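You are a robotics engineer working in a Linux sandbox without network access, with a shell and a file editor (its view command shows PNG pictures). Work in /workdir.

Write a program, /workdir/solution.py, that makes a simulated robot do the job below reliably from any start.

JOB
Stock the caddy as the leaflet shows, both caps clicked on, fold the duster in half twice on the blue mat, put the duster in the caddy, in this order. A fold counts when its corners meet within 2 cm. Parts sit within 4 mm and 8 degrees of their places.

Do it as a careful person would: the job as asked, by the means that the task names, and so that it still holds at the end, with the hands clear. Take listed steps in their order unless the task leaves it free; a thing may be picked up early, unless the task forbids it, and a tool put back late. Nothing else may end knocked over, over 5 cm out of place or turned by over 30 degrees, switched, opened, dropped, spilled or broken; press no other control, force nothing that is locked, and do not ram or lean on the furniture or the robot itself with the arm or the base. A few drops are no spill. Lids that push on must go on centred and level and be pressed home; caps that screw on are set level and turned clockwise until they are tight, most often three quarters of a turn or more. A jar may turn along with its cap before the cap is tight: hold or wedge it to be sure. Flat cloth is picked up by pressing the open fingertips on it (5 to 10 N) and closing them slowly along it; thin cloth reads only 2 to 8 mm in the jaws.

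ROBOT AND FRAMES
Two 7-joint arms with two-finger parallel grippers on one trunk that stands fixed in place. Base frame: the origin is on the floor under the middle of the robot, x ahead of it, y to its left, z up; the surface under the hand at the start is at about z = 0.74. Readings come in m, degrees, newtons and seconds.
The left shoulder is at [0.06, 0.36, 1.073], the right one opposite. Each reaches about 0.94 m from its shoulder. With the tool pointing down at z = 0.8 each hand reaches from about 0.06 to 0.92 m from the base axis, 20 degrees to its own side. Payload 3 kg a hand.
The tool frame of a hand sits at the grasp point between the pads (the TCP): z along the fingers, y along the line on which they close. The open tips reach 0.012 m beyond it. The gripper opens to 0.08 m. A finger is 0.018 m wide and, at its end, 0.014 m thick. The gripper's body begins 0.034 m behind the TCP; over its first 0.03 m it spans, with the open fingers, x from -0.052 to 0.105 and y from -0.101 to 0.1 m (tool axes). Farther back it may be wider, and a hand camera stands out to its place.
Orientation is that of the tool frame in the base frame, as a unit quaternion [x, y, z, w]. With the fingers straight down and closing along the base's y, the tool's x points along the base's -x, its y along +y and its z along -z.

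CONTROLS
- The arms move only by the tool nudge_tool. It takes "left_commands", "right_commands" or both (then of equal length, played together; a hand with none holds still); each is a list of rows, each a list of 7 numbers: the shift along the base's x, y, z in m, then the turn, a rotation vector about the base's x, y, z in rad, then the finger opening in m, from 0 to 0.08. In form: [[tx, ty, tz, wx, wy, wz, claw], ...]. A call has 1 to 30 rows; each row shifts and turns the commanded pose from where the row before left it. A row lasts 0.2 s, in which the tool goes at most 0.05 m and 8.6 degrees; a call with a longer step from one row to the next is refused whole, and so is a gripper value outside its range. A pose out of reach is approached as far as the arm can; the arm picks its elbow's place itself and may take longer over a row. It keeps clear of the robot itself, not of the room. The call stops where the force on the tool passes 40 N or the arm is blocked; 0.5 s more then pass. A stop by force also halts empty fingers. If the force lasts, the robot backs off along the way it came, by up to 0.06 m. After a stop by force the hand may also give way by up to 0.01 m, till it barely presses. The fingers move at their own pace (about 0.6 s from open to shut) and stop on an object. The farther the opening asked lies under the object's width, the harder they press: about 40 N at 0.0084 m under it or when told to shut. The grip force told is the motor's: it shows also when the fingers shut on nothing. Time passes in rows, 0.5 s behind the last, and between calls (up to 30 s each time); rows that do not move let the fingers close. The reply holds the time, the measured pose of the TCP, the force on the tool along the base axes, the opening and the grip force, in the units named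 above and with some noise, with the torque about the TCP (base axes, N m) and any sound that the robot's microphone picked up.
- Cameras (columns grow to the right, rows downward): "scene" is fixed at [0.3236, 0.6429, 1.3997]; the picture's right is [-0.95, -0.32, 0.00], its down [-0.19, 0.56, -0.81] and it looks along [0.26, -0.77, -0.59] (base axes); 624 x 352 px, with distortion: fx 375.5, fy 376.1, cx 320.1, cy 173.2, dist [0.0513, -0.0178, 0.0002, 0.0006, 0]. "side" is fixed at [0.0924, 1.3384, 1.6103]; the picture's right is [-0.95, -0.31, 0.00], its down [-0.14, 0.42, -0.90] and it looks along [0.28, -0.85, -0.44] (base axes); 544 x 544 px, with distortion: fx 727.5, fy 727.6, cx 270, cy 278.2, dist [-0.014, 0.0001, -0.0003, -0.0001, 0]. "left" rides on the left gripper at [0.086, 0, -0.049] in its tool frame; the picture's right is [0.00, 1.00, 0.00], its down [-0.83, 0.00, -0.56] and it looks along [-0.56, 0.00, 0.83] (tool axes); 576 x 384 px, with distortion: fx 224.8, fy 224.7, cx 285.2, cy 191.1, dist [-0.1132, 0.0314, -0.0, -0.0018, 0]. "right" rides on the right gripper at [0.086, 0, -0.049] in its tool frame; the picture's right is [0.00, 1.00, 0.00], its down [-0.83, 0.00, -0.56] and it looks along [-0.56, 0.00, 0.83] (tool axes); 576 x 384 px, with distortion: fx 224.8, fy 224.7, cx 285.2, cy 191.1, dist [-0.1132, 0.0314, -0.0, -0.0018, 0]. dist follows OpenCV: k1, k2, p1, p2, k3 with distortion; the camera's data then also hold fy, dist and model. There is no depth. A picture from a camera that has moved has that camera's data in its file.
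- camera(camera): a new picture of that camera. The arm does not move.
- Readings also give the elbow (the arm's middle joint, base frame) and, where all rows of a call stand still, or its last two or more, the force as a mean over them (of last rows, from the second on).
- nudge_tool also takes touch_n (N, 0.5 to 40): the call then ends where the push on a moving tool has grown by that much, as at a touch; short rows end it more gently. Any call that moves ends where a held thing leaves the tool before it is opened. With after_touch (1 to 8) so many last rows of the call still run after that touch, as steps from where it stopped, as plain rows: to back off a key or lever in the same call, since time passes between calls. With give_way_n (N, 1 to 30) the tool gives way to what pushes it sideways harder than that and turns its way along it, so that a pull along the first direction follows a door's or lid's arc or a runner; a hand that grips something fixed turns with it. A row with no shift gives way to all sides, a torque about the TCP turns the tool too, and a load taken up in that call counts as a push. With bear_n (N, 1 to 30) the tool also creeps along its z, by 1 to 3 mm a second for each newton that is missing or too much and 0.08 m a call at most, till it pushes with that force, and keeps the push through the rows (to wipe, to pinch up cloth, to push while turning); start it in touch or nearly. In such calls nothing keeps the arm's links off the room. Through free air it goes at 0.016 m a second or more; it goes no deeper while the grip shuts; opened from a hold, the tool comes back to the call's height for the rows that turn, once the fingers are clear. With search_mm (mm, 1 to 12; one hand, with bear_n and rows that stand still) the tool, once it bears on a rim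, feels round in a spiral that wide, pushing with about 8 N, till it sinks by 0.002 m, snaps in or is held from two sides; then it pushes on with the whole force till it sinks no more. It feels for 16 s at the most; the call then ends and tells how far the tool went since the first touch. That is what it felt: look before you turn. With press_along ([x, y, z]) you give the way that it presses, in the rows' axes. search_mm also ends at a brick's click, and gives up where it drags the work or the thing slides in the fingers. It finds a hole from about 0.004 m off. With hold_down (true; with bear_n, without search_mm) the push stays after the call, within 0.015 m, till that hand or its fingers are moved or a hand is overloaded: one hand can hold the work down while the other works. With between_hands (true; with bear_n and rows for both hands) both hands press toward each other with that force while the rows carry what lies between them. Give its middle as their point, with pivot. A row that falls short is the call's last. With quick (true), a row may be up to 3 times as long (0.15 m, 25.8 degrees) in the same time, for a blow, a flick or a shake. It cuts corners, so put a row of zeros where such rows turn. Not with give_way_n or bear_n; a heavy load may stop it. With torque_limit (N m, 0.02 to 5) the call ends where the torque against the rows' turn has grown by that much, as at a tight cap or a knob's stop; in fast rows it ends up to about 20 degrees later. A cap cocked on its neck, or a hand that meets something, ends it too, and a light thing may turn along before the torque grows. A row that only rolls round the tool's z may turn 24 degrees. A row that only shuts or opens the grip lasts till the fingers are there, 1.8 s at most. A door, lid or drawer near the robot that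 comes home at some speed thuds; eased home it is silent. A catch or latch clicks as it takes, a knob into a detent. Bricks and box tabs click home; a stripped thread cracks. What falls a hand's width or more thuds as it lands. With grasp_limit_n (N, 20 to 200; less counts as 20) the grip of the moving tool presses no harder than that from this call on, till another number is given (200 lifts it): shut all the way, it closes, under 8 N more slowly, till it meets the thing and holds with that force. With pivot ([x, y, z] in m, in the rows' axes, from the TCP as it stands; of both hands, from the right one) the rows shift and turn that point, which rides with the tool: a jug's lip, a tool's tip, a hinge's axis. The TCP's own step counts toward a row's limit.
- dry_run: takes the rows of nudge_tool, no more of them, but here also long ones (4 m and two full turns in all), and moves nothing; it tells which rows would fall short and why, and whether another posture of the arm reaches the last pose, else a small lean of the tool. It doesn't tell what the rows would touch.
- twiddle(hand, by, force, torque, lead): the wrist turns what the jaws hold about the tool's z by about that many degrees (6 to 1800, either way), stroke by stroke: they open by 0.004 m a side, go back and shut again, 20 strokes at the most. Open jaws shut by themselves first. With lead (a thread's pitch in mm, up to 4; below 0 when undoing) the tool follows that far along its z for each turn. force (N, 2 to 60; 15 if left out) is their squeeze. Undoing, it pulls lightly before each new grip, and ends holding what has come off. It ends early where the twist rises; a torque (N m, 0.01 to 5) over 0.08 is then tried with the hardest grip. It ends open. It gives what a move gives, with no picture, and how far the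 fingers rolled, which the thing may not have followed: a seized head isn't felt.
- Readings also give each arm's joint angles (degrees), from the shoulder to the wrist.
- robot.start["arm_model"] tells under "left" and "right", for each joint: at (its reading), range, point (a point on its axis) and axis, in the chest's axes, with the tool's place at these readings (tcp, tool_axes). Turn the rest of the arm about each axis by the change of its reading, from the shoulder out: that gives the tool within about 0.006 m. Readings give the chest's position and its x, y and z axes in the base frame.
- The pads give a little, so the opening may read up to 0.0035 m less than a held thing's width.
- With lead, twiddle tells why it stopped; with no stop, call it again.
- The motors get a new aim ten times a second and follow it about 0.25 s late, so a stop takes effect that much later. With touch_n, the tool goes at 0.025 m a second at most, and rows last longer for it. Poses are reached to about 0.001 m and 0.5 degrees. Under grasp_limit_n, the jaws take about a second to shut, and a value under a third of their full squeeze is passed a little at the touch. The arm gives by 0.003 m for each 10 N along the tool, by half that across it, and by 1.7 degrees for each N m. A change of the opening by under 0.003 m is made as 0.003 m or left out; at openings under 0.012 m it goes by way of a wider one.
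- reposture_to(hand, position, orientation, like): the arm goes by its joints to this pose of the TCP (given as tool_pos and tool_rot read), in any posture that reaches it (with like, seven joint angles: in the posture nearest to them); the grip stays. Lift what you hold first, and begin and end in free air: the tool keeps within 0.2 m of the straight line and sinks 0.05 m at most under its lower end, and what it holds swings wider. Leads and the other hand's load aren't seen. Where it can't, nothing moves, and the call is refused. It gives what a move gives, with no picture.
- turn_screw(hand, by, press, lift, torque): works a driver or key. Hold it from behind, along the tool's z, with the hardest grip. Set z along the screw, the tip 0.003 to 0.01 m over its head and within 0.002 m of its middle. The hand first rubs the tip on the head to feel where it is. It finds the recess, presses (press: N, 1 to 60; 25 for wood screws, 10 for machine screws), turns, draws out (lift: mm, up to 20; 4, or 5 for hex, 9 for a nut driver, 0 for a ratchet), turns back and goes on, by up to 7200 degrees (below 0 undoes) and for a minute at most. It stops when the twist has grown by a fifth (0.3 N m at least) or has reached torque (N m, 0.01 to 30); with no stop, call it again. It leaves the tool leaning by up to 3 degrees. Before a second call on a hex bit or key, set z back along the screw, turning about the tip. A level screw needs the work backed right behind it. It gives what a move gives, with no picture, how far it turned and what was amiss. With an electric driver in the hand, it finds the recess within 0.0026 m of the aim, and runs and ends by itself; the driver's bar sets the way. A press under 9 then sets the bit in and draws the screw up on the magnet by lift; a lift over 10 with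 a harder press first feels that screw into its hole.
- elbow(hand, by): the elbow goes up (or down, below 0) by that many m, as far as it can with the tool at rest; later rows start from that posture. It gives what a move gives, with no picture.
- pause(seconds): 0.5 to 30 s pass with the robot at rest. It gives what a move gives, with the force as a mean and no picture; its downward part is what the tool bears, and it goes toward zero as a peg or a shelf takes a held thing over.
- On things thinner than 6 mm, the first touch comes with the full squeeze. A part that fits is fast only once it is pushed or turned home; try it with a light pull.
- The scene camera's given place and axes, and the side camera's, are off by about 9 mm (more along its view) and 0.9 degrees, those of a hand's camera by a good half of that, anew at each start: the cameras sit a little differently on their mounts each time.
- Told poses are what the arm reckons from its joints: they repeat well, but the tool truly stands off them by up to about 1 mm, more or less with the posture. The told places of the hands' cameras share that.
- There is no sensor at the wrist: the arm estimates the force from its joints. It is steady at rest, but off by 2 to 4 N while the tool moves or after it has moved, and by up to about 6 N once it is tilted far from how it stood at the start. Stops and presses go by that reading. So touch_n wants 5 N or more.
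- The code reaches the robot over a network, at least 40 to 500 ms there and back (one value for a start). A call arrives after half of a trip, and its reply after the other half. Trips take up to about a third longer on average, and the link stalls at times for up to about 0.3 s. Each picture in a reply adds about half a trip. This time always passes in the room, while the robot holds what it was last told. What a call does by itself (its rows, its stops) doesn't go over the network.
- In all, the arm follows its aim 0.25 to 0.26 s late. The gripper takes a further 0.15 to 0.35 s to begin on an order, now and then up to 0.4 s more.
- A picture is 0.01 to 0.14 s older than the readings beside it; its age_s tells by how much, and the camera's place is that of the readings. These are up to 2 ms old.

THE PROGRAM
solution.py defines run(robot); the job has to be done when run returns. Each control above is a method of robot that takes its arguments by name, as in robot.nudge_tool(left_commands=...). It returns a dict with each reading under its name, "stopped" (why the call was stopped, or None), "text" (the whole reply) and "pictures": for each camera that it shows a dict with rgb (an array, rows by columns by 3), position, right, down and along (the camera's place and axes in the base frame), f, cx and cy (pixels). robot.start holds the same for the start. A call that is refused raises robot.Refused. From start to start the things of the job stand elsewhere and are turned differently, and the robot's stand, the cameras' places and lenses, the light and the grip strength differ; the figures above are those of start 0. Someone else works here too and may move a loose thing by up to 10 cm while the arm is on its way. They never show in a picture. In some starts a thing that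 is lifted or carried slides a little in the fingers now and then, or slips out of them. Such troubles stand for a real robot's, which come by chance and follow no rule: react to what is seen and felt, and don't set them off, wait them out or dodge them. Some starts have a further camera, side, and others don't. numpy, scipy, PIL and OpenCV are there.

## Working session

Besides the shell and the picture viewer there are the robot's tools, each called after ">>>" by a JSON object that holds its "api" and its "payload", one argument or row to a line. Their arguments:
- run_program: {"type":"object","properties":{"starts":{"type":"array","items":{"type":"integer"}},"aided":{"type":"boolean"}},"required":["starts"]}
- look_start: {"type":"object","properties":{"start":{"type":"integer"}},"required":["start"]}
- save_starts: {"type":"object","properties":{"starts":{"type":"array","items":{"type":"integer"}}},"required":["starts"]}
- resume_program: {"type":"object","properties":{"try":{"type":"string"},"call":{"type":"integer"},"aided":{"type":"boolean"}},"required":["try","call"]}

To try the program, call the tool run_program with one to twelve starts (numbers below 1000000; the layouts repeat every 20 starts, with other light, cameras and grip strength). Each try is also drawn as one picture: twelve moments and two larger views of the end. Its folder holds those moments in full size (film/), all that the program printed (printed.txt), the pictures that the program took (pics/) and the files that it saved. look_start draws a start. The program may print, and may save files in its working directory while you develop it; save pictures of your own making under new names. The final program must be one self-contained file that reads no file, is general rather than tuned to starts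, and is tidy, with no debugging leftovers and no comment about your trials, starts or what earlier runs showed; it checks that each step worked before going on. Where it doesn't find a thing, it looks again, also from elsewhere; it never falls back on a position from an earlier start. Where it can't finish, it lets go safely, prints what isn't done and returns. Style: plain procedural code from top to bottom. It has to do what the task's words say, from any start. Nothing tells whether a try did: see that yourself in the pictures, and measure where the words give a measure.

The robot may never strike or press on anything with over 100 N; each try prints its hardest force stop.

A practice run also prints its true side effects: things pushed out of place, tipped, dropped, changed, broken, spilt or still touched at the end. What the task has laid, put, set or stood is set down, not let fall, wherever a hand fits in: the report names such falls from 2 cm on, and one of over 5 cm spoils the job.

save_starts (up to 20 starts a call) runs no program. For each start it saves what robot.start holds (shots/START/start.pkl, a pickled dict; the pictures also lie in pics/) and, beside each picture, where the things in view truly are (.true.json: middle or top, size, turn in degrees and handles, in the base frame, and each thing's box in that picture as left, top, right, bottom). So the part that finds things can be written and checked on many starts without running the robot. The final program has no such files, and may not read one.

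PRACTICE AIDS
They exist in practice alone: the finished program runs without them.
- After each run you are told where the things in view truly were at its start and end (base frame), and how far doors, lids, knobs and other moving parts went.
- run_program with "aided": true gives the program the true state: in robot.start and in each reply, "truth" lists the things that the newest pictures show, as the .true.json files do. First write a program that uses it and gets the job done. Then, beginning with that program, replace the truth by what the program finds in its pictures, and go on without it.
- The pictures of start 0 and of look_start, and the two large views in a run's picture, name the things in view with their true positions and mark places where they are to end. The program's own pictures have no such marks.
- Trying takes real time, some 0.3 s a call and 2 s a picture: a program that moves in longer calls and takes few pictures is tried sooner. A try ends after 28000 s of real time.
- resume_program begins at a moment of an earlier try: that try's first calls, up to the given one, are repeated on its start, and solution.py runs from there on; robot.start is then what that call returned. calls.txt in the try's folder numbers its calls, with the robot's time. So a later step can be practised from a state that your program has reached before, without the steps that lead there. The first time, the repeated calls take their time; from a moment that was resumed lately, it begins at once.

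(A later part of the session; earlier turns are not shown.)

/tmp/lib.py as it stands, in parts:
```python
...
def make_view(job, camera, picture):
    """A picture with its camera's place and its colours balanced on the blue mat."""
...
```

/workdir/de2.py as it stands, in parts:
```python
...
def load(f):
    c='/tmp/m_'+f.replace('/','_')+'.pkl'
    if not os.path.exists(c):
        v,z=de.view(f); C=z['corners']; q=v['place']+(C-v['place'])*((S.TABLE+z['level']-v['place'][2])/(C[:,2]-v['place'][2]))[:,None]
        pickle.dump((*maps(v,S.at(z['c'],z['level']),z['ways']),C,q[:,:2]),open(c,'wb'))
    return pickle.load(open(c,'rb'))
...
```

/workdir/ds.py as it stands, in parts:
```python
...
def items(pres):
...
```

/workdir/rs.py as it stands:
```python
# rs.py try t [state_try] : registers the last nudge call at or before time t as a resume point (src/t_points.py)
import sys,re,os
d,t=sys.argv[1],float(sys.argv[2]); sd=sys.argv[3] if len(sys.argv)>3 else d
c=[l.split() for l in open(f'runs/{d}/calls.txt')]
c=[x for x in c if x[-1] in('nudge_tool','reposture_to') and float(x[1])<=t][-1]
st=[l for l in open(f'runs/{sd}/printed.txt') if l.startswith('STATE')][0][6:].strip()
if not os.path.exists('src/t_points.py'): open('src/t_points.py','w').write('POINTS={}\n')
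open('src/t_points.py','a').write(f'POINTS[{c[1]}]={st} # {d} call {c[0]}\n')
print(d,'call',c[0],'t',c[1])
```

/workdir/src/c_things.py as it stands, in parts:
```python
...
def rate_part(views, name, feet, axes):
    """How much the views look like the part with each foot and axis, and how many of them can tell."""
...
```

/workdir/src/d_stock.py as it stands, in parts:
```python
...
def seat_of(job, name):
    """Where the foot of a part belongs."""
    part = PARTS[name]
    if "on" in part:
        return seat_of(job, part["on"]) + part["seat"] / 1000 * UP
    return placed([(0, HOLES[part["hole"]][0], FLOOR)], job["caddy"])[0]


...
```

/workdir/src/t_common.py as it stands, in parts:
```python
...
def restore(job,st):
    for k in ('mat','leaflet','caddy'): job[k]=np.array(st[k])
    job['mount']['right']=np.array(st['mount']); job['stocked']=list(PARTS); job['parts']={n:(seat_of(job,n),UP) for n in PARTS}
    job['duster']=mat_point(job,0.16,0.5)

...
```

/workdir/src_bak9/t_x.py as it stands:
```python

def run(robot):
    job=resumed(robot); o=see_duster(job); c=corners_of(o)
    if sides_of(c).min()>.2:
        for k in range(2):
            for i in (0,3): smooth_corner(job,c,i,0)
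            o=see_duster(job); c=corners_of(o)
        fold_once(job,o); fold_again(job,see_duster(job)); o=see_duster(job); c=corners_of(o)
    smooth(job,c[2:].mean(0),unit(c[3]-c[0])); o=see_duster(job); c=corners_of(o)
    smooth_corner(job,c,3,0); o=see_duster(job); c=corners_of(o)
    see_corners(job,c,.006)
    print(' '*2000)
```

```bash
cd /workdir && cat mont.py | head -20; ls runs/081_start454/pics/*right.png | wc -l; python - <<'E'
import cv2,glob,json,numpy as np
fs=sorted(glob.glob('runs/081_start454/pics/*right.png'))
for i,f in enumerate(fs[:20]):
    j=json.load(open(f.replace('.png','.json'))); print(i,f[-14:],j.get('position'))
ims=[cv2.imread(f) for f in fs[11:17]]
cv2.imwrite('v/a.png',np.vstack([np.hstack(ims[:3]),np.hstack(ims[3:])]))
E
```

```text
import sys,cv2,numpy as np,glob,os
# usage: mont.py out cols scale rot files...
out,cols,scale,rot=sys.argv[1],int(sys.argv[2]),float(sys.argv[3]),int(sys.argv[4])
ims=[]
for f in sys.argv[5:]:
    im=cv2.imread(f)
    if rot: im=cv2.rotate(im,cv2.ROTATE_180)
    if not ims: sz=(int(im.shape[1]*scale),int(im.shape[0]*scale))
    k=min(sz[0]/im.shape[1],sz[1]/im.shape[0])
    im=cv2.resize(im,(int(im.shape[1]*k+.001),int(im.shape[0]*k+.001)),interpolation=cv2.INTER_CUBIC if k>1 else cv2.INTER_AREA)
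    c=np.zeros((sz[1],sz[0],3),np.uint8); c[:im.shape[0],:im.shape[1]]=im[:sz[1],:sz[0]]
    p=f.split('/'); lab=(p[1][:14]+' ' if len(p)>2 else '')+p[-1][:-4]
    cv2.putText(c,lab,(3,14),0,0.45,(0,0,255),1); ims.append(c)
while len(ims)%cols: ims.append(ims[0]*0)
cv2.imwrite(out,np.vstack([np.hstack(ims[i:i+cols]) for i in range(0,len(ims),cols)]))
49
0 /000_right.png [0.3833, -0.4068, 1.0752]
1 /004_right.png [0.3493, -0.1997, 1.209]
2 /008_right.png [0.4705, -0.1524, 1.049]
3 /010_right.png [0.6106, -0.2916, 1.0489]
4 /013_right.png [0.5712, -0.4373, 1.0289]
5 /015_right.png [0.6409, -0.3744, 0.9186]
6 /018_right.png [0.573, -0.4366, 0.9185]
7 /020_right.png [0.6414, -0.4373, 0.919]
8 /024_right.png [0.6468, -0.5031, 0.9191]
9 /027_right.png [0.7857, -0.5024, 0.8877]
10 /033_right.png [0.559, -0.391, 0.859]
11 /040_right.png [0.5591, -0.391, 0.8913]
12 /042_right.png [0.6455, -0.2144, 0.9138]
13 /049_right.png [0.5746, -0.3325, 0.9221]
14 /055_right.png [0.5743, -0.3331, 0.9233]
15 /058_right.png [0.5657, -0.4446, 0.9387]
16 /060_right.png [0.6079, -0.5121, 0.9391]
17 /063_right.png [0.4521, -0.2069, 1.0292]
18 /065_right.png [0.5935, -0.3654, 1.0281]
19 /068_right.png [0.3955, -0.225, 0.924]
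```

View /workdir/v/a.png

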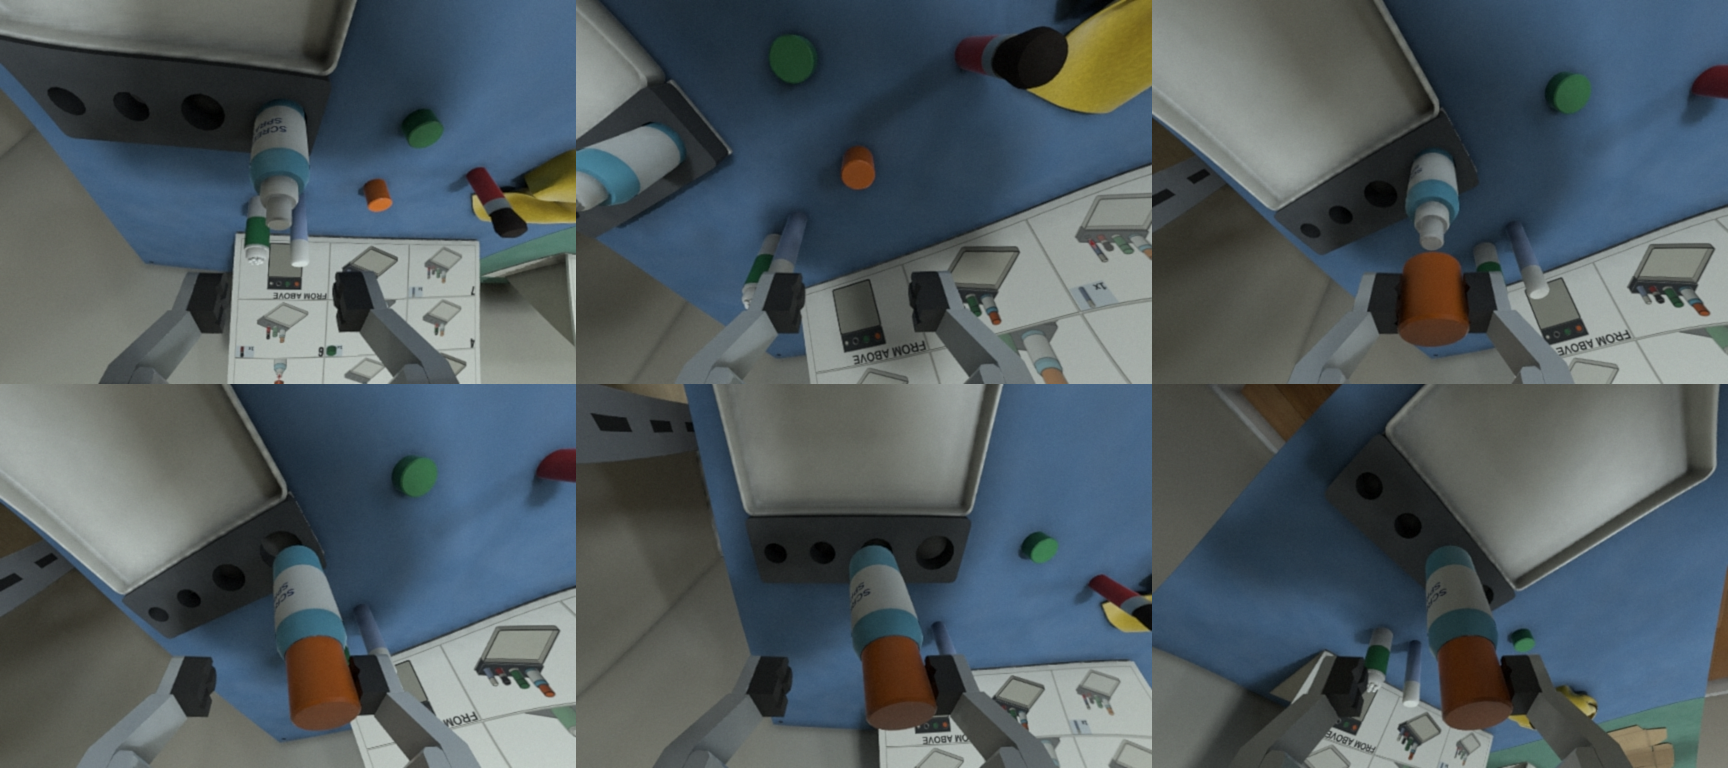

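```bash
cd /workdir && for d in runs/081_*; do echo $d; grep -h "press_cap\|PAT\|^GAP\|STOWED" $d/printed.txt | cut -c1-170; done; python fs.py 081
```

```text
runs/081_start430
runs/081_start438
  press_cap None [-1.7  2.1 10.7] [-38.  10.]
GAP 1 5.2 xy 9 3d 12
GAP 2 38.5 xy 37 3d 37
GAP 3 29.4 xy 25 3d 25
GAP 4 19.2 xy 14 3d 20
GAP 5 10.4 xy 12 3d 14
GAP 6 14.7 xy 17 3d 19
STOWED 1348.8
PAT before (583 -305 8) (568 -296 16) (583 -300 21) (579 -297 9) 17 19
PAT [-22. -20.] (583 -305 8) (568 -297 15) (584 -300 20) (580 -297 8) 17 18
runs/081_start441
  press_cap None [ 0.1  0.6 10.2] [59.  0.]
GAP 1 15.8 xy 15 3d 17
GAP 2 35.9 xy 37 3d 37
GAP 3 19.3 xy 19 3d 21
GAP 4 9.3 xy 13 3d 17
STOWED 740.2
PAT before (477 -304 7) (482 -298 6) (476 -310 17) (479 -305 5) 13 17
PAT [ 10. -14.] (479 -304 6) (482 -297 6) (477 -310 15) (480 -305 5) 14 17
PAT [ 22. -20.] (479 -304 6) (483 -297 6) (477 -310 15) (481 -305 5) 14 17
runs/081_start445
  press_cap None [-0.1  0.1  9.9] [59.  0.]
GAP 1 0.0 xy 16 3d 16
GAP 2 6.1 xy 11 3d 11
STOWED 690.3
PAT before (487 -395 11) (488 -390 10) (489 -401 8) (491 -398 8) 11 11
PAT [ 22. -21.] (488 -395 11) (488 -390 9) (490 -401 8) (491 -398 7) 11 11
runs/081_start447
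  press_cap None [ 1.5 -0.3 11.4] [-63.   0.]
GAP 1 16.6 xy 19 3d 20
GAP 2 16.8 xy 17 3d 18
GAP 3 23.2 xy 23 3d 23
GAP 4 0.0 xy 18 3d 18
GAP 5 28.4 xy 32 3d 33
GAP 6 18.6 xy 19 3d 19
GAP 7 15.8 xy 13 3d 19
GAP 8 14.1 xy 11 3d 19
GAP 9 0.0 xy 15 3d 16
GAP 10 4.0 xy 15 3d 16
STOWED 2188.6
PAT before (475 -421 11) (485 -432 9) (472 -425 15) (478 -422 9) 15 16
PAT [10. -9.] (475 -421 10) (486 -432 9) (472 -425 15) (478 -422 8) 16 17
PAT [ 22. -20.] (477 -421 9) (487 -432 9) (473 -425 16) (480 -422 8) 16 17
runs/081_start452
  press_cap None [-0.   0.2 10.4] [59.  0.]
GAP 1 21.9 xy 19 3d 24
GAP 2 40.6 xy 36 3d 38
GAP 3 22.0 xy 19 3d 23
GAP 4 21.7 xy 20 3d 23
GAP 5 11.1 xy 8 3d 11
GAP 6 18.0 xy 15 3d 16
GAP 7 17.1 xy 16 3d 16
STOWED 1660.4
PAT before (468 -313 17) (474 -304 5) (468 -312 9) (469 -319 5) 16 16
PAT [ 22. -20.] (468 -313 15) (475 -302 5) (469 -311 8) (470 -318 5) 17 17
runs/081_start454
runs/081_start464
  press_cap None [-0.3 -0.4 11. ] [59.  0.]
GAP 1 18.2 xy 14 3d 19
GAP 2 32.7 xy 25 3d 27
GAP 3 21.6 xy 18 3d 19
GAP 4 10.1 xy 19 3d 19
STOWED 1751.0
PAT before (273 -316 6) (280 -315 21) (276 -309 17) (268 -326 13) 19 19
PAT [ 20. -22.] (273 -315 6) (280 -315 17) (277 -308 16) (268 -325 11) 19 20
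081_430
 Stopped: the tube cap has fallen over and cannot be stood upright.
 Not done: the tube cap is not in its place.
 Not done: the dusting brush is not in its place.
 Not done: the key cleaner is not in its place.
 Not done: the duster does not lie in the caddy with its corners togeth
081_438
 #8 m4 L(-4 4) R(2 4) |F2 w5 (2 -3)(-1 -14) 18/26 |S (0 0)(-4 -5) 9/12 est5 |
     T#12 w3 m20 (-2 2 1)(2 -2 16)(-16 -32 5) 37/37 est38 est29 est19
 #19 m3 L(-3 -5) R(-5 -1) |F2 w4 (-3 -6)(11 -24) 27/28 |S (-6 2)(-7 -10) 12/14 est10 |
     T#23 w3 m5 (-8 -5 1)(-5 0 13)(-7 -16 8) 17/19 est15 |X (-8 -5 1)(-5 0 13)(-7 -16 8) 17/19 OK
081_441
 #8 m3 L(-4 -1) R(3 4) |F2 w4 (0 -6)(-5 -19) 20/25 |S (-5 -3)(-9 -12) 15/17 est16 |
     T#12 w3 m18 (-2 -2 1)(-2 -3 2)(-18 -32 6) 37/37 est36 est19 est9 |X (-2 1 2)(2 7 1)(-2 -5 12) 13/17 OK
081_445
 #7 m3 L(-3 -2) R(1 3) |F2 w3 (1 -44)(7 -76) 76/78 |S (-4 12)(-4 12) 16/16 est0 |
     T#11 w4 m6 (-2 -3 0)(-3 8 2)(-4 3 3) 11/11 est6 |X (-2 -3 0)(-3 8 2)(-4 3 3) 11/11 OK
081_447
 #10 m4 L(-5 -10) R(-5 -3) |F2 w7 (1 2)(0 -15) 17/19 |S (1 5)(-7 -12) 19/20 est17 |
     T#14 w4 m9 (-1 -6 3)(6 6 10)(2 -11 7) 17/18 est17 est23
 #20 m7 L(10 9) R(-3 13) |F2 w8 (-1 -7)(7 -8) 16/17 |S (-3 -6)(-1 -5) 18/18 est0 |
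     T#24 w2 m18 (10 3 10)(-2 -5 4)(-5 -25 1) 32/33 est28 est19 est16 est14 |X (10 5 11)(6 5 17)(2 -2 16) 11/19
 #41 m4 L(-4 2) R(4 12) |F2 w4 (7 -2)(1 0) 10/20 |S (5 -6)(-6 4) 15/16 est0 |
     T#45 w4 m5 (-3 1 2)(7 -10 0)(-6 -3 6) 15/16 est4 |X (-3 1 2)(7 -10 0)(-6 -3 6) 15/16 OK
081_452
 #9 m11 L(-1 -6) R(-5 -3)
 #14 m6 L(2 0) R(15 2) |F2 w4 (18 5)(7 -10) 19/27 |S (17 6)(5 -9) 19/24 est22 |
     T#18 w3 m17 (1 -2 8)(18 4 1)(-3 -26 13) 36/38 est41 est22 est22
 #27 m5 L(-5 9) R(-1 10) |F2 w4 (3 7)(3 -6) 14/29 |S (1 8)(-1 0) 8/11 est11 |
     T#31 w3 m10 (-2 6 4)(3 8 5)(-1 -6 12) 15/16 est18 est17 |X (-2 7 4)(3 15 0)(-2 6 12) 16/16 OK
081_454
 Stopped: the spray cap has fallen over and cannot be stood upright.
 Not done: the spray cap is not in its place.
 Not done: the swab tube is not in its place.
 Not done: the tube cap is not in its place.
 Not done: the dusting brush is not in its place.
 Not done: the key cleaner is not in its place.
 Not done: the duster does not lie in the caddy with its corners togeth
081_464
 #6 m8 L(-5 0) R(-6 9)
 #19 m8 L(-4 -14) R(-7 -4)
 #25 m9 L(21 11) R(-6 2)
 #31 m3 L(-6 -9) R(-5 -3) |F2 w6 (0 3)(5 -17) 20/29 |S (-1 2)(-3 -12) 14/19 est18 |
     T#35 w5 m15 (-5 -10 6)(-1 -5 9)(-2 -25 9) 25/27 est33 est22 est10 |X (-4 -10 7)(2 7 11)(7 2 15) 19/19 OK
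```

```bash
cd /workdir && cat src/f_fold.py
```

```text
# ---------------------------------------------------------------- folding the duster and putting it away

CORNER_GAP = 0.02


def back_off(job, hand):
    """Lets go of the cloth and draws the fingers straight out of it."""
    set_claw(job, [hand], 0.024)
    shift(job, hand, tool_rot(job, hand).apply(-0.07 * UP), step=0.015)


def fold_once(job, outline):
    """Lifts the flat duster by its middle line and draws it onto the mat doubled; returns whether it was held all the way."""
    corners = corners_of(outline)
    across, along = corners[2:].sum(axis=0) - corners[:2].sum(axis=0), corners[1:3].sum(axis=0) - corners[::3].sum(axis=0)
    # The fold is set a little askew, which makes up for what the outer layer loses round the second fold.
    way, half = 0.45 * bearing(across) + 0.55 * (bearing(along) + 90) + 0.6, np.linalg.norm(across) / 4 - 0.02
    sides = {"left": 1, "right": -1}
    spots = {hand: corners.mean(axis=0) + side * half * heading(way) + 0.0015 * heading(way + 90) for hand, side in sides.items()}
    plan = plan_hands(job, spots, {"left": way + 180, "right": way}, WIDE_PINCH, (0, 15, -15))
    done = plan is not None and pinch(job, spots, plan[1], WIDE_PINCH)
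    if done:
        first, line = max(-0.05, 0.27 - job["mat"][0]), work_line(job)
        last = min(first + 0.26, on_mat(job, job["leaflet"])[0] - 0.08)
        path = [workable({hand: (at(mat_point(job, first + k * (last - first), line + side * half), height),
                                 plan[1][hand] + (job["mat"][2] + 90 - way, 0, 0)) for hand, side in sides.items()})
                for k, height in ((0, 0.16), (0, 0.135), (0.45, 0.112), (0.72, 0.085), (1, 0.028))]
        carry(job, [{hand: (at(spots[hand], 0.16), None) for hand in HANDS}, path[0]], step=0.02, rest=4)
        carry(job, path[1:], step=0.015)
        done = all(holds_cloth(job, hand) for hand in HANDS)
        job["duster"] = mat_point(job, last - 0.06, line)
    let_go(job, HANDS)
    withdraw(job, HANDS)
    return done


def misfit(outline, depth, width):
    """How far the outline is from a rectangle of this size."""
    corners = corners_of(outline)
    return max(np.abs(sides_of(corners) - (depth, width, depth, width)).max(), missing_at(outline, corners).max() - 0.005)


def fold_again(job, outline):
    """Lays the right end of the once folded duster on its left end; returns whether it was held all the way."""
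    corners = corners_of(outline)
    right, left = corners[:2].mean(axis=0), corners[2:].mean(axis=0)
    way = unit(left - right)
    goal, yaw = left - 0.044 * way, bearing(way) - 90
    hand = "right" if spare_reach("right", at(goal, 0.03), rolled((yaw, 0), way, -25)) > 0.012 else "left"
    plan = plan_hands(job, {hand: right + 0.03 * way}, {hand: yaw}, OPEN)
    done = plan is not None and scoop(job, {hand: right}, way, plan[1], 0.045, 0.0028)
    if done:
        lift_to(job, [hand], 0.052, step=0.015, rest=2)
        start, path = tool_pos(job, hand)[:2], []
        for k, height, roll in ((0.25, 0.068, 0), (0.55, 0.096, -8), (0.82, 0.063, -18), (1, 0.021, -25)):
            angles = rolled(plan[1][hand], way, roll)
            path.append((at(start + k * (goal - start), height) - facing(*angles).apply(TIP * UP), angles))
        follow(job, {hand: path}, step=0.02)
        done = holds_cloth(job, hand)
        job["duster"] = left + (right - left) / 4
    back_off(job, hand)
    return done


def layer_corners(view, place, ways):
    """The corners of the layers that show round a place: points from which edges run about along both ways."""
    steps, inner, length = np.arange(-0.02, 0.07, 0.0004), np.s_[125:, 125:], 40
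    points = place + np.c_[grid(steps, steps) @ ways, np.zeros(len(steps) ** 2)].reshape(len(steps), len(steps), 3)
    pixels = project(view, points)
    light = np.log(sample(view["smooth"], pixels)[..., :2].mean(axis=2) + 8)
    blueness = sample(view["tint"], pixels)[..., 1]
    cloth = blueness < 0.6 * np.median(blueness[inner])

    def slope(image, blur):
        return np.array([ndimage.gaussian_filter(image, blur, order) for order in ((1, 0), (0, 1))])

    def along_edge(turn, order):
        edge = np.tensordot(heading(turn + 90)[::order], rise, 1)
        return np.mean([np.roll(edge, -np.rint(k * heading(turn)[::order]).astype(int), (0, 1)) for k in range(2, length)], axis=0)

    rise = slope(light, 1) - slope(light, 4)
    rise = np.where(ndimage.minimum_filter(cloth, 5), rise / (5.5 * np.median(np.abs(rise[0][inner])) + 1e-4), slope(6.0 * cloth, 1))
    rise /= np.maximum(np.linalg.norm(rise, axis=0), 1)
    turns = np.arange(-52, 53, 4)
    first, second = (np.array([along_edge(order * turn, order) for turn in turns]) for order in (1, -1))
    onward = first[np.abs(turns) < 30].max(axis=0)
    first = 0.6 * first + 0.4 * np.array([np.roll(onward, -np.rint(length * heading(turn)).astype(int), (0, 1)) for turn in turns])
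    rating = np.minimum(first, ndimage.maximum_filter1d(second, 13, axis=0)).max(axis=0)
    rating = ndimage.gaussian_filter(rating, 1)[:-length, :-length]
    return points[:-length, :-length][(rating == ndimage.maximum_filter(rating, 13)) & (rating > 0.62), :2]


def see_corners(job, corners, level):
    """The corners of the layers at the last of these corners, as seen at a slant from close by."""
    ways = np.array([unit(corners[2] - corners[3]), unit(corners[0] - corners[3])])
    points, middle = obstacles(job), middle_yaw("right", corners[3])
    for lean, turn in grid((0, -12, -24, -36), (55, 20, 90)):
        yaw = middle + wrap(bearing(ways[1]) + turn - middle)
        camera = facing(yaw, lean).apply(CAMERA_PLACE)
        place = at(corners[3] + (0.008 - (0.047 + camera[2]) * np.array([0.14, 0.42])) @ ways - camera[:2], 0.055)
        if room_around(job, "right", place, (yaw, lean), OPEN, points) > 0.015 and spare_reach("right", place, (yaw, lean)) > 0:
            break
    job["claw"]["right"] = OPEN
    view = look_from(job, place, 0.055, yaw, lean)
    keep(job, view, corners, level, ways, layer_corners(view, at(corners[3], level), ways))  # dev
    return layer_corners(view, at(corners[3], level), ways)


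def gap_of(points):
    return np.linalg.norm(points[:, None] - points, axis=2).max() if len(points) else np.inf


def shake_out(job, outline):
    """Lifts the top layer of the duster by the corner away from the caddy's block, and lays it out on the mat."""
    free = placed([(-0.3, 0.2, 0)], job["caddy"])[0, :2] if over_caddy(job, outline).any() else mat_point(job, 0, MAT_SIZE[1])
    for place in sorted(outline[::8], key=lambda place: np.linalg.norm(place - free)):
        spot = spot_inside(outline, place, 0.038)
        plan = plan_hands(job, {"right": spot}, {"right": bearing(job["duster"] - spot)}, PINCH, ANY_TURN)
        if plan:
            if pinch(job, {"right": spot}, plan[1], PINCH):
                lay_out(job, ["right"])
            break
    let_go(job, ["right"])
    job["tried"] = [tool_pos(job, "right")[:2]]


def fold_duster(job, strict):
    """Spreads the duster and folds it twice; returns whether that has worked."""
    if not fold_once(job, spread_duster(job)):
        return False
    outline = see_duster(job)
    print("FOLD1", round(misfit(outline, 0.1345, 0.277), 4))  # dev
    if misfit(outline, 0.1345, 0.277) > (0.0075 if strict else 0.02) or not fold_again(job, outline):
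        job["tried"] = [spot_inside(outline, corner) for corner in np.repeat(corners_of(outline), (1, 3, 3, 1), axis=0)]
        return False
    outline = see_duster(job)
    print("FOLD2", round(misfit(outline, 0.137, 0.139), 3))  # dev
    for _ in range(2):
        if misfit(outline, 0.137, 0.139) > 0.03:
            break
        corners = corners_of(outline)
        smooth(job, corners[2:].mean(axis=0), unit(corners[3] - corners[0]))
        smooth_corner(job, corners, 3, 0)
        outline = see_duster(job)
        print("TIDY", round(misfit(outline, 0.137, 0.139), 3))  # dev
        # The slanted view overstates the gap to a corner that stands up.
        if misfit(outline, 0.137, 0.139) < 0.02 and gap_of(see_corners(job, corners_of(outline), 0.006)) < CORNER_GAP + 0.003 or not strict:
            return True
    shake_out(job, outline)
    return False


def tray_middle(job):
    return placed([(TRAY_MIDDLE, 0, 0)], job["caddy"])[0, :2]


def plan_entry(job):
    """The way, along the block, on which the duster is drawn into the tray, where the hand ends and its angles there."""
    points, tray = obstacles(job), tray_middle(job)
    way = heading(job["caddy"][2] + 90)
    way = way * np.sign(way @ (tray - mat_point(job, 0.35, 0.4)))
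    yaw, plans = wrap(bearing(way) + 90), []
    for beyond, lean, roll in grid((0.044, 0.038, 0.033), (0, 10, 20, -10, -20), (0, 6, 12, 18)):
        angles = rolled((yaw, lean), way, roll)
        end = tray + beyond * way - facing(*angles).apply(TIP * UP)[:2]
        places = [at(end - back * way, height) for back, height in ((0, 0.03), (0.05, 0.06), (0.17, 0.06), (0.02, 0.12))]
        room = min(room_to_work(job, place, angles, 0.024, points) for place in places)
        plans.append((min(room, 0.012) + 0.5 * beyond - 1e-4 * (abs(lean) + roll), way, end, angles))
    return max(plans, key=lambda plan: plan[0])[1:]


def draw_into_tray(job, outline):
    """Takes the folded duster by its last fold and draws it over the rim into the tray; returns whether it was held all the way."""
    corners = corners_of(outline)
    fold, yaw = corners[:2].mean(axis=0), bearing(corners[1] - corners[0])
    way, end, angles = plan_entry(job)
    plan = plan_hands(job, {"right": fold + 0.02 * heading(yaw + 90)}, {"right": yaw}, OPEN, (0,))
    done = plan is not None and scoop(job, {"right": fold}, heading(yaw + 90), plan[1], 0.026, 0.003)
    if done:
        lift_to(job, ["right"], 0.052, step=0.015, rest=2)
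        rel(job)  # dev
        start, start_angles = tool_pos(job, "right")[:2], plan[1]["right"]
        lead = end - np.clip((end - start) @ way - 0.1, 0.17, 0.26) * way
        bend = lead + 0.4 * (start - lead) - 0.4 * max((start - lead) @ way, 0) * way
        path = [(at(bend, 0.055), start_angles), (at(lead, 0.06), (start_angles + angles) / 2), (at(end - 0.1 * way, 0.065), angles),
                (at(end - 0.04 * way, 0.06), angles), (at(end, 0.045), angles), (at(end, 0.03), angles)]
        follow(job, {"right": path}, step=0.01)
        done = holds_cloth(job, "right")
        job["duster"] = tray_middle(job)
    back_off(job, "right")
    return done


def slide_top(job, spot, by):
    """Slides the duster's top layer with the fingertips."""
    plan = plan_hands(job, {"right": spot}, {"right": job["caddy"][2]}, 0.004, ANY_TURN)
    if plan and hover_over(job, {"right": spot}, plan[1], 0.004):
        press_on(job, ["right"], 4)
        shift(job, "right", np.append(by, 0), step=0.003)
        lift_to(job, ["right"], 0.07, step=0.02)


def square_up(job, outline):
    """Slides the top layer, which falls short on the way over the rim, back to the lowest; returns the gap that is left."""
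    corners = corners_of(outline, plan_entry(job)[2][0])
    inward, found = unit(corners[0] - corners[3]), see_corners(job, corners, FLOOR + 0.006)
    lowest = found[np.argsort(found @ inward)[:1]]
    for _ in range(5):
        gap = gap_of(found)
        if not 0.016 < gap < 0.06:
            break
        top = found[np.argmax(found @ inward)]
        if (top - lowest[0]) @ inward < 0.009:
            break
        by = lowest[0] - top + 0.006 * inward
        print("  slide", (1000 * by).round())  # dev
        slide_top(job, top + 0.055 * unit(corners[1] - corners[3]), unit(by) * min(1.2 * np.linalg.norm(by), 0.018))
        found = np.vstack([see_corners(job, corners, FLOOR + 0.006), lowest])
        if gap_of(found) > gap - 0.002:
            break
    return gap_of(found)


def stow_duster(job):
    """Puts the folded duster in the caddy's tray; returns whether it lies inside with its corners together."""
    outline = see_duster(job)
    for _ in range(3):
        if over_caddy(job, outline).any() or misfit(outline, 0.137, 0.139) > 0.03:
            break
        outline = see_duster(job, FLOOR + 0.002 if draw_into_tray(job, outline) else 0.002)
    print("TRAY", round(misfit(outline, 0.138, 0.138), 3), (np.abs(in_caddy(job, outline) - (TRAY_MIDDLE, 0)).max(0) * 1000).round())  # dev
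    if over_caddy(job, outline).mean() < 0.6 or square_up(job, outline) > CORNER_GAP - 0.001:
        return False
    outline = see_duster(job, FLOOR + 0.002)
    print("FIXED", round(misfit(outline, 0.138, 0.138), 3), (np.abs(in_caddy(job, outline) - (TRAY_MIDDLE, 0)).max(0) * 1000).round())  # dev
    return np.abs(in_caddy(job, outline) - (TRAY_MIDDLE, 0)).max() < BLOCK_HALF[1] + 0.006 and misfit(outline, 0.138, 0.14) < 0.026
```

```bash
cd /workdir && sed -n 1,215p src/c_things.py; cat t13.py
```

```text
# ---------------------------------------------------------------- the things on the mat

MAT_SIZE = np.array([0.692, 0.717])
LEAFLET_HALF = 0.21
LEAFLET_RISE = np.array([0.134, 0.0, 0.265])     # from the foot of the board to its top

# The caddy's frame: the middle of the block with the holes, x away from the tray.
BLOCK_HALF = (0.032, 0.092)
BLOCK_TOP = 0.024
FLOOR = 0.004
TRAY_MIDDLE = -0.124
HOLES = [(0.066, 0.0168), (0.015, 0.0138), (-0.031, 0.0108), (-0.072, 0.0098)]     # y and radius

# In the leaflet's order, lengths in mm. bands: colour, from, to, radius; walls: from, to, radius;
# rings (edges on the near side) and crowns (edges on the far side): height, radius.
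PARTS = {
    "screen spray": {
        "hole": 0, "radius": 16, "height": 96, "grip": 64,
        "bands": [("teal", 53, 68, 16), ("white", 28, 48, 16), ("white", 80, 93, 5)],
        "walls": [(4, 64, 16.1), (76, 82, 9.5), (85, 94, 6)],
        "rings": [(1, 15.5), (26, 16), (50, 16), (74.2, 9.5)], "crowns": [(96, 5.5)]},
    "spray cap": {
        "on": "screen spray", "seat": 74, "radius": 12.5, "height": 26, "grip": 17,
        "bands": [("orange", 8, 22, 11), ("orange", 26, 26, -7)],
        "walls": [(2, 24, 12.5)], "rings": [(0, 12.5), (25.8, 11.8)], "crowns": [(25.5, 12.1)]},
    "swab tube": {
        "hole": 1, "radius": 13, "height": 71, "grip": 54,
        "bands": [("green", 31, 57, 13), ("white", 64, 70, 8)],
        "walls": [(4, 60, 13.1), (64, 68, 10.7)], "rings": [(1, 12.5), (28, 13), (60, 13)], "crowns": []},
    "tube cap": {
        "on": "swab tube", "seat": 62, "radius": 13.5, "height": 17, "grip": 14,
        "bands": [("green", 6, 14, 12), ("green", 17, 17, -8)],
        "walls": [(2, 15, 13.5)], "rings": [(0, 13.5), (16.8, 12.8)], "crowns": [(16.5, 13.1)]},
    "dusting brush": {
        "hole": 2, "radius": 10, "height": 75, "grip": 44,
        "bands": [("red", 12, 36, 10), ("black", 56, 70, 8)],
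        "walls": [(4, 46, 10)], "rings": [(1, 9.5), (40, 10)], "crowns": []},
    "key cleaner": {
        "hole": 3, "radius": 9, "height": 80, "grip": 58,
        "bands": [("lilac", 22, 52, 9), ("white", 63, 77, 7)],
        "walls": [(4, 77, 9)], "rings": [(0, 8.5), (58, 9)], "crowns": [(80, 7.7)]},
}


def find_mat(views, rough=None):
    """The mat's near right corner and its yaw."""
    def border(inset):
        ahead, across = np.linspace(0.03, 0.33, 8), np.linspace(0.03, MAT_SIZE[1] - 0.03, 16)
        return np.vstack([grid(inset, across, 0), grid(ahead, inset, 0), grid(ahead, MAT_SIZE[1] - inset, 0)])

    def pattern(insets):
        return [("blue", border(np.array(insets))), ("not blue", border(-np.array(insets)))]

    if rough is None:
        rough, _ = find_pattern(views, pattern([0.02]), (0.4, -0.5, 0), (0.36, 0.36, 16), (0.02, 0.02, 4), 1)
    return find_pattern(views, pattern([0.003, 0.008, 0.016]), rough, (0.024, 0.024, 4), (0.006, 0.006, 1), 2)


def on_mat(job, points):
    """Points as distances from the mat's near edge and from its right edge."""
    mat = job["mat"]
    return (np.asarray(points)[..., :2] - mat[:2]) @ np.array([heading(mat[2]), heading(mat[2] + 90)]).T


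def mat_point(job, ahead, left):
    return placed([(ahead, left, 0)], job["mat"])[0, :2]


def in_caddy(job, points):
    """Points in the caddy's frame."""
    caddy = job["caddy"]
    return (np.asarray(points)[..., :2] - caddy[:2]) @ np.array([heading(caddy[2]), heading(caddy[2] + 90)]).T


def over_caddy(job, points):
    return np.all(np.abs(in_caddy(job, points) + (BLOCK_HALF[1], 0)) < (-TRAY_MIDDLE, BLOCK_HALF[1]), axis=-1)


def board_points(across, up):
    return np.array([(0, y, 0) + k * LEAFLET_RISE for y in across for k in up])


def find_leaflet(job, views):
    """The middle of the foot of the leaflet's board, and its yaw."""
    def pattern(insets):
        insets, across, up = np.array(insets), np.linspace(-0.18, 0.18, 7), (0.05, 0.12, 0.2)
        return [("grey", board_points(across, insets / 0.3)), ("blue", grid(-insets, across, 0)),
                ("grey", board_points(np.append(insets - LEAFLET_HALF, LEAFLET_HALF - insets), up)),
                ("not white", board_points(np.append(-insets - LEAFLET_HALF, LEAFLET_HALF + insets), up))]

    middle = (*mat_point(job, 0.44, 0.38), job["mat"][2])
    rough, _ = find_pattern(views, pattern([0.016]), middle, (0.16, 0.2, 20), (0.015, 0.015, 4), 1)
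    return find_pattern(views, pattern([0.002, 0.006, 0.012]), rough, (0.02, 0.02, 4), (0.005, 0.005, 1), 2)


def find_caddy(views, middle, span):
    def pattern(inset):
        x, y = BLOCK_HALF
        back = TRAY_MIDDLE - y
        around = np.vstack([grid(np.linspace(back, x, 6), (-y - inset, y + inset), 0.012),
                            grid((back - inset, x + inset), np.linspace(-y, y, 5), 0.012)])
        return [("dark", grid((inset - x, x - inset), np.linspace(inset - y, y - inset, 5), BLOCK_TOP)),
                ("white", grid(TRAY_MIDDLE + np.array([-0.06, 0, 0.06]), (-0.06, 0, 0.06), FLOOR)),
                ("not grey", around)]

    rough, _ = find_pattern(views, pattern(0.018), middle, span, (0.02, 0.02, 12), 2)
    return find_pattern(views, pattern(0.01) + pattern(0.004), rough, (0.012, 0.012, 6), (0.004, 0.004, 2), 2)


def hidden_by_parts(job, view, points, but=None):
    """Which points lie behind one of the standing parts."""
    hidden = np.zeros(len(points), bool)
    rays = view["place"] - points
    for name, (foot, axis) in job["parts"].items():
        if axis[2] > 0.5 and but not in (name, PARTS[name].get("on")) and name != PARTS.get(but, {}).get("on"):
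            share = np.clip(((foot - points)[:, :2] * rays[:, :2]).sum(1) / (rays[:, :2] ** 2).sum(1), 0, 1)
            limit = (foot[2] + PARTS[name]["height"] / 1000 - points[:, 2]) / rays[:, 2]
            nearest = points + np.minimum(share, limit)[:, None] * rays
            gap = np.linalg.norm((nearest - foot)[:, :2], axis=1)
            hidden |= (limit > 0) & (gap < PARTS[name]["radius"] / 1000 + 0.003)
    return hidden


def hull_of(name, foot, axis):
    """Points all round a part."""
    side = unit(np.cross(axis, (0.6, 0.0, 0.8)))
    return np.array([foot + (z * axis + PARTS[name]["radius"] * heading(turn) @ [side, np.cross(axis, side)]) / 1000
                     for z in np.linspace(0, PARTS[name]["height"], 6) for turn in range(0, 360, 30)])


def past_others(job, view, name):
    """The view without what the other known parts cover."""
    seen = view["masks"]["seen"].copy()
    for other, pose in job["parts"].items():
        hull = hull_of(other, *pose)
        if other != name and np.all((hull - view["place"]) @ view["axes"][2] > 0.01):
            cv2.fillConvexPoly(seen, cv2.convexHull(project(view, hull).astype(np.int32)), 0)
    return {**view, "masks": {**view["masks"], "seen": seen}}


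def caddy_outline(view, pose):
    """The rims of the holes and those edges of the block that stand against the mat."""
    turn = np.linspace(0, 2 * np.pi, 24, endpoint=False)
    ring = np.c_[np.cos(turn), np.sin(turn), 0 * turn]
    x, y = BLOCK_HALF
    points = [(0, middle, BLOCK_TOP) + radius * ring for middle, radius in HOLES]
    outward = [ring] * len(HOLES)
    for edge, normal in ((grid(x, np.linspace(0.008 - y, y - 0.008, 24), BLOCK_TOP), (1, 0, 0)),
                         (grid(np.linspace(0.008 - x, x - 0.008, 10), y, BLOCK_TOP), (0, 1, 0)),
                         (grid(np.linspace(0.008 - x, x - 0.008, 10), -y, BLOCK_TOP), (0, -1, 0))):
        points.append(edge)
        outward.append(np.tile(normal, (len(edge), 1)))
    points = placed(np.vstack(points), pose)
    outward = Rotation.from_euler("z", pose[2], degrees=True).apply(np.vstack(outward))
    visible = ((view["place"] - points) * outward).sum(axis=1) < -0.01
    visible[:len(HOLES) * len(turn)] = True
    return view, points, np.cross(UP, outward), visible


def unhidden(job, outline, but=None):
    """Which points of an outline neither the fingers nor other parts cover."""
    view, points = outline[:2]
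    return (sample(view["masks"]["seen"], project(view, points)[None])[0] > 0.5) & ~hidden_by_parts(job, view, points, but)


def match_holes(view, rough):
    """The caddy's pose near a rough one at which the rims of its holes lie on the view's edges."""
    rims = caddy_outline(view, np.zeros(3))[1][:24 * len(HOLES)] - TABLE * UP
    plain = grid((-0.024, 0.024), np.linspace(-0.08, 0.08, 12), BLOCK_TOP)
    return find_pattern([view], [("edge", rims), ("not edge", plain), ("dark", plain)], rough, (0.03, 0.03, 9), (0.002, 0.002, 1.5), 2)[0]


def fit_caddy(job, view, pose):
    """The caddy's exact pose and the share of its outline that fits."""
    clear = caddy_outline(view, pose)[3] & unhidden(job, caddy_outline(view, pose))
    return fit_outlines(lambda values: [(*caddy_outline(view, values)[:3], clear)], pose, np.array([0.01, 0.01, 5]))


def calibrate(job, views, rough):
    """The caddy's pose and the camera's mount on which the views agree, and the share of the outline that fits."""
    def disagreement(values):
        return np.concatenate([project(mounted(view, np.append(values[3:], np.zeros(4))), placed(holes, values[:3]))
                               - project(view, placed(holes, own)) for view, own in zip(views, poses)]).ravel()

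    def outlines(values):
        return [(*caddy_outline(mounted(view, values[3:]), values[:3])[:3], visible) for view, visible in zip(views, clear)]

    holes = [(0, y, BLOCK_TOP) for y, _ in HOLES]
    poses = [match_holes(view, rough) for view in views]
    clear = [caddy_outline(view, own)[3] & unhidden(job, caddy_outline(view, own)) for view, own in zip(views, poses)]
    start = least_squares(disagreement, [*rough, 0, 0], x_scale=(0.001, 0.001, 1, 1, 1), loss="soft_l1").x
    return fit_outlines(outlines, np.append(start, np.zeros(4)), np.array([0.01, 0.01, 5, 4, 4, 5, 0.4, 0.4, 0.4]), (7, 5, 3, 2, 2))


def part_pattern(name):
    """Where the colours of a standing part show to a camera that lies toward x."""
    pattern = [(colour, np.array([(*radius * heading(turn), z) for z in np.linspace(low, high, 3)
                                  for turn in (-35, 0, 35)]) / 1000)
               for colour, low, high, radius in PARTS[name]["bands"]]
    colour, low, high, _ = PARTS[name]["bands"][0]
    beside = PARTS[name]["radius"] + 8
    return pattern + [("not " + colour, grid(0, y, (low, high)) / 1000) for y in (-beside, beside)]


def rate_part(views, name, feet, axes):
    """How much the views look like the part with each foot and axis, and how many of them can tell."""
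    feet, axes = np.broadcast_arrays(np.atleast_2d(feet), axes)
    total, count = 0.0, 0.0
    for view in views:
        toward = view["place"] - feet
        side = np.cross(axes, toward)
        slant = np.linalg.norm(side, axis=1) / np.linalg.norm(toward, axis=1)
        side /= np.linalg.norm(side, axis=1, keepdims=True) + 1e-9
import sys,glob,os,json,cv2,numpy as np, solution as S
for d in sorted(glob.glob('runs/080*')+glob.glob('runs/079*')):
    st=eval([l for l in open(d+'/printed.txt') if l.startswith('STATE')][0][6:])
    t_st=float([l for l in open(d+'/printed.txt') if l.startswith('STOCKED')][0].split()[1])
    ts=[float(l.split()[1]) for l in open(d+'/calls.txt') if l.split()[-1]=='camera']
    fs=sorted((f for f in glob.glob(d+'/pics/*.png') if not os.path.basename(f).startswith('000')),key=lambda f:int(os.path.basename(f).split('_')[0]))
    ts=ts[len(ts)-len(fs):]
    job={'now':{'right_tool_pos':np.array([9,9,9.]),'right_tool_rot':[0,1,0,0],'right_gripper_width':.08},'balance':{},'mount':{'right':np.zeros(6)}}
    S.restore(job,st); out=d[5:]
    first=True
    for t,f in zip(ts,fs):
        if 'right' not in f or t>t_st+1: continue
        j=json.load(open(f[:-3]+'json'))
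        near=np.linalg.norm(np.array(j['position'][:2])-job['caddy'][:2])<.17 and j['position'][2]<.97
        if not first and not(near and t>50): continue
        j['rgb']=cv2.imread(f)[:,:,::-1]; v=S.make_view(job,'right',j)
        if first: first=False; continue
        out+=' '+'/'.join('%d'%(100*S.rate_part([S.past_others(job,v,n)] if 0 else [v],n,S.seat_of(job,n),S.UP)[0][0]) for n in ('spray cap','tube cap'))
    print(out)
```

```bash
cd /workdir && sed -n 215,262p src/c_things.py && cat > t14.py <<'E'
import sys,glob,os,json,cv2,numpy as np, solution as S
pres={n:[] for n in S.PARTS}; absn={n:[] for n in S.PARTS}
for d in sorted(glob.glob('runs/080*')+glob.glob('runs/079*')+glob.glob('runs/081*')):
    L=open(d+'/printed.txt').read().split('\n')
    if not any(l.startswith('STOCKED') for l in L): continue
    st=eval([l for l in L if l.startswith('STATE')][0][6:])
    t_st=float([l for l in L if l.startswith('STOCKED')][0].split()[1])
    ts=[float(l.split()[1]) for l in open(d+'/calls.txt') if l.split()[-1]=='camera']
    fs=sorted((f for f in glob.glob(d+'/pics/*.png') if not os.path.basename(f).startswith('000')),key=lambda f:int(os.path.basename(f).split('_')[0]))
    ts=ts[len(ts)-len(fs):]
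    job={'now':{'right_tool_pos':np.array([9,9,9.]),'right_tool_rot':[0,1,0,0],'right_gripper_width':.08},'balance':{},'mount':{'right':np.zeros(6)}}
    S.restore(job,st); rows=[]
    first=True
    for t,f in zip(ts,fs):
        if 'right' not in f or t>t_st+1: continue
        j=json.load(open(f[:-3]+'json'))
        near=np.linalg.norm(np.array(j['position'][:2])-job['caddy'][:2])<.11 and j['position'][2]<.97
        if not first and not(near and (t<28 or t>t_st-1.5)): continue
        j['rgb']=cv2.imread(f)[:,:,::-1]; v=S.make_view(job,'right',j)
        if first: first=False; continue
        for n in S.PARTS: (absn if t<28 else pres)[n].append(int(100*S.rate_part([v],n,S.seat_of(job,n),S.UP)[0][0]))
for n in S.PARTS: print(n,'absent',sorted(absn[n])[-6:],'present',sorted(pres[n]))
E
python t14.py
```

```text
        side /= np.linalg.norm(side, axis=1, keepdims=True) + 1e-9
        frames = np.stack([np.cross(side, axes), side, axes], axis=1)
        match, sight = colour_match(view, [(colour, feet[:, None] + points @ frames) for colour, points in part_pattern(name)])
        weight = (sight > 0.7) * (1.0 if "on" in PARTS[name] else np.clip((slant - 0.15) / 0.15, 0, 1))
        total, count = total + match * weight, count + weight
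    return total / np.maximum(count, min(len(views), 2)), count


def reversed_pose(name, foot, axis):
    return foot + PARTS[name]["height"] / 1000 * axis, -axis


def part_outline(view, name, foot, axis):
    """The outline of a round part and the edges between its colours; a cap's is the same from either end."""
    part = PARTS[name]
    if "on" in part and (view["place"] - foot) @ axis < 0:
        foot, axis = reversed_pose(name, foot, axis)
    toward = view["place"] - foot
    toward = toward - (toward @ axis) * axis
    front = unit(toward)
    side = np.cross(axis, front)
    points, tangents = [], []

    def horizon(radius):
        return np.arccos(min(radius / 1000 / np.linalg.norm(toward), 0.95))

    def add(heights, radius, turns, upright):
        heights, turns = np.broadcast_arrays(heights, turns)
        outward = np.outer(np.cos(turns), front) + np.outer(np.sin(turns), side)
        points.append(foot + (np.outer(heights, axis) + radius * outward) / 1000)
        tangents.append(np.tile(axis, (len(turns), 1)) if upright else np.cross(axis, outward))

    for low, high, radius in part["walls"]:
        for sign in (-1, 1):
            add(np.linspace(low, high, (high - low) // 3 + 2), radius, sign * horizon(radius), True)
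    for height, radius in part["rings"]:
        add(height, radius, np.linspace(-0.85, 0.85, 13) * horizon(radius), False)
    for height, radius in part["crowns"]:
        add(height, radius, np.pi + np.linspace(-0.8, 0.8, 13) * (np.pi - horizon(radius)), False)
    return view, np.vstack(points), np.vstack(tangents)


def fit_part(job, views, name, pose_of, starts, spread, above=0.0):
    """The foot and axis, pose_of(values), that fit the edges above a height best, and the share that fits."""
    fits = []
    for start in starts:
        first = [part_outline(view, name, *pose_of(start)) for view in views]
        clear = [unhidden(job, outline, name) & (outline[1][:, 2] > TABLE + above - 0.001) for outline in first]
screen spray absent [1, 1, 1, 1, 2, 2] present [0, 0, 0, 0, 0, 0, 0, 0, 0, 0, 0, 0, 0, 0, 0, 0, 0, 0, 0, 0, 0, 0, 0, 0, 0, 23]
spray cap absent [0, 0, 0, 0, 1, 1] present [5, 57, 64, 68, 72, 74, 79, 85, 86, 86, 88, 90, 90, 91, 91, 91, 93, 94, 94, 94, 94, 95, 95, 97, 98, 98]
swab tube absent [0, 0, 0, 0, 0, 0] present [0, 0, 0, 0, 0, 0, 0, 0, 0, 0, 0, 0, 0, 0, 0, 0, 0, 0, 0, 0, 0, 0, 0, 0, 0, 0]
tube cap absent [0, 0, 0, 0, 0, 0] present [57, 57, 60, 61, 63, 64, 66, 66, 66, 68, 69, 69, 71, 71, 73, 74, 74, 75, 75, 76, 76, 78, 78, 87, 89, 94]
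dusting brush absent [16, 16, 16, 16, 17, 17] present [36, 37, 37, 39, 40, 41, 42, 43, 44, 46, 46, 46, 46, 48, 48, 48, 48, 49, 50, 52, 53, 54, 54, 54, 55, 61]
key cleaner absent [6, 7, 8, 8, 8, 20] present [25, 27, 29, 29, 31, 32, 33, 35, 36, 37, 40, 40, 40, 40, 42, 44, 45, 45, 45, 45, 46, 47, 47, 47, 48, 49]
```

```bash
cd /workdir && python - <<'E'
import glob,re,numpy as np
from collections import defaultdict
R=defaultdict(list)
for d in sorted(glob.glob('runs/07[5-9]*')+glob.glob('runs/08*')):
    try: L=open(d+'/printed.txt').read().split('\n')
    except: continue
    prev=''
    for l in L:
        m=re.match(r'\s+seated (\w+ \w+) \[(.*)\] (?:True |False )?([\d.]+)',l)
        if m and prev.split()[0] in('touch','pressed','searched'):
            R[m[1]].append((float(m[3]),np.linalg.norm([float(x) for x in m[2].split()])))
        if l.strip(): prev=l
for n,v in R.items():
    v=np.array(v); print(n,len(v),np.sort(v[:,0])[:6],np.sort(v[:,1])[-6:].round(1))
E
python rs.py 081_454 77.6; cat mk.py; cat src/t_x.py
```

```text
screen spray 30 [0.84 0.84 0.84 0.85 0.85 0.85] [0.9 0.9 0.9 1.  1.  1.4]
spray cap 32 [0.19 0.75 0.77 0.77 0.79 0.79] [1.6 1.6 1.7 1.8 1.9 2.8]
swab tube 31 [0.9  0.91 0.93 0.95 0.95 0.95] [0.9 0.9 0.9 0.9 1.  1. ]
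tube cap 24 [0.61 0.67 0.69 0.69 0.73 0.73] [1.6 1.6 1.7 1.8 2.  2.5]
dusting brush 30 [0.9 0.9 0.9 0.9 0.9 0.9] [1.3 1.3 1.3 1.3 1.4 1.6]
key cleaner 28 [0.91 0.92 0.92 0.94 0.94 0.94] [1.1 1.3 1.3 4.3 4.4 5.2]
# mk.py 'python lines' : builds solution.py with these globals in front of src/t_x.py
import sys,subprocess
open('src/t_y.py','w').write('\n'+sys.argv[1]+'\n'+open('src/t_x.py').read()); subprocess.run('sh b.sh y',shell=True)

def tr(job,name):
    r=job['robot'].camera(camera='scene')
    print('  TRUE',job['now']['clock'],[{k:v for k,v in t.items() if k not in('box','name','size','boxes')} for t in r.get('truth',[]) if t['name']==name])
_turn=turn_part
def turn_part(job,name,foot,axis):
    tr(job,name); _turn(job,name,foot,axis)
def run(robot):
    job=begin(robot); survey(job); dump(job)
    rng=np.random.default_rng(int(abs(job['mount']['right'][0])*1e4))
    for name in PARTS:
        print('==',name,job['now']['clock'])
        try:
            if name in DROP and pick_part(job,name) is not None:
                lift_to(job,['right'],.17,step=.02)
                a=tool_angles(job,'right'); cap='on' in PARTS[name]
                move(job,'right',at(tool_pos(job,'right'),.15),(a[0],a[1]+rng.uniform(25,45)*(-1 if a[1]>=0 else 1)))
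                set_claw(job,['right'],.07,rows=8)
            stock_part(job,name)
        except RuntimeError as e:
            print('FAILED',e); tr(job,name); break
    print(check_stock(job),job['now']['clock'],' '*2500)Traceback (most recent call last):
  File "/workdir/rs.py", line 4, in <module>
    c=[l.split() for l in open(f'runs/{d}/calls.txt')]
                          ~~~~^^^^^^^^^^^^^^^^^^^^^^^
FileNotFoundError: [Errno 2] No such file or directory: 'runs/081_454/calls.txt'
```

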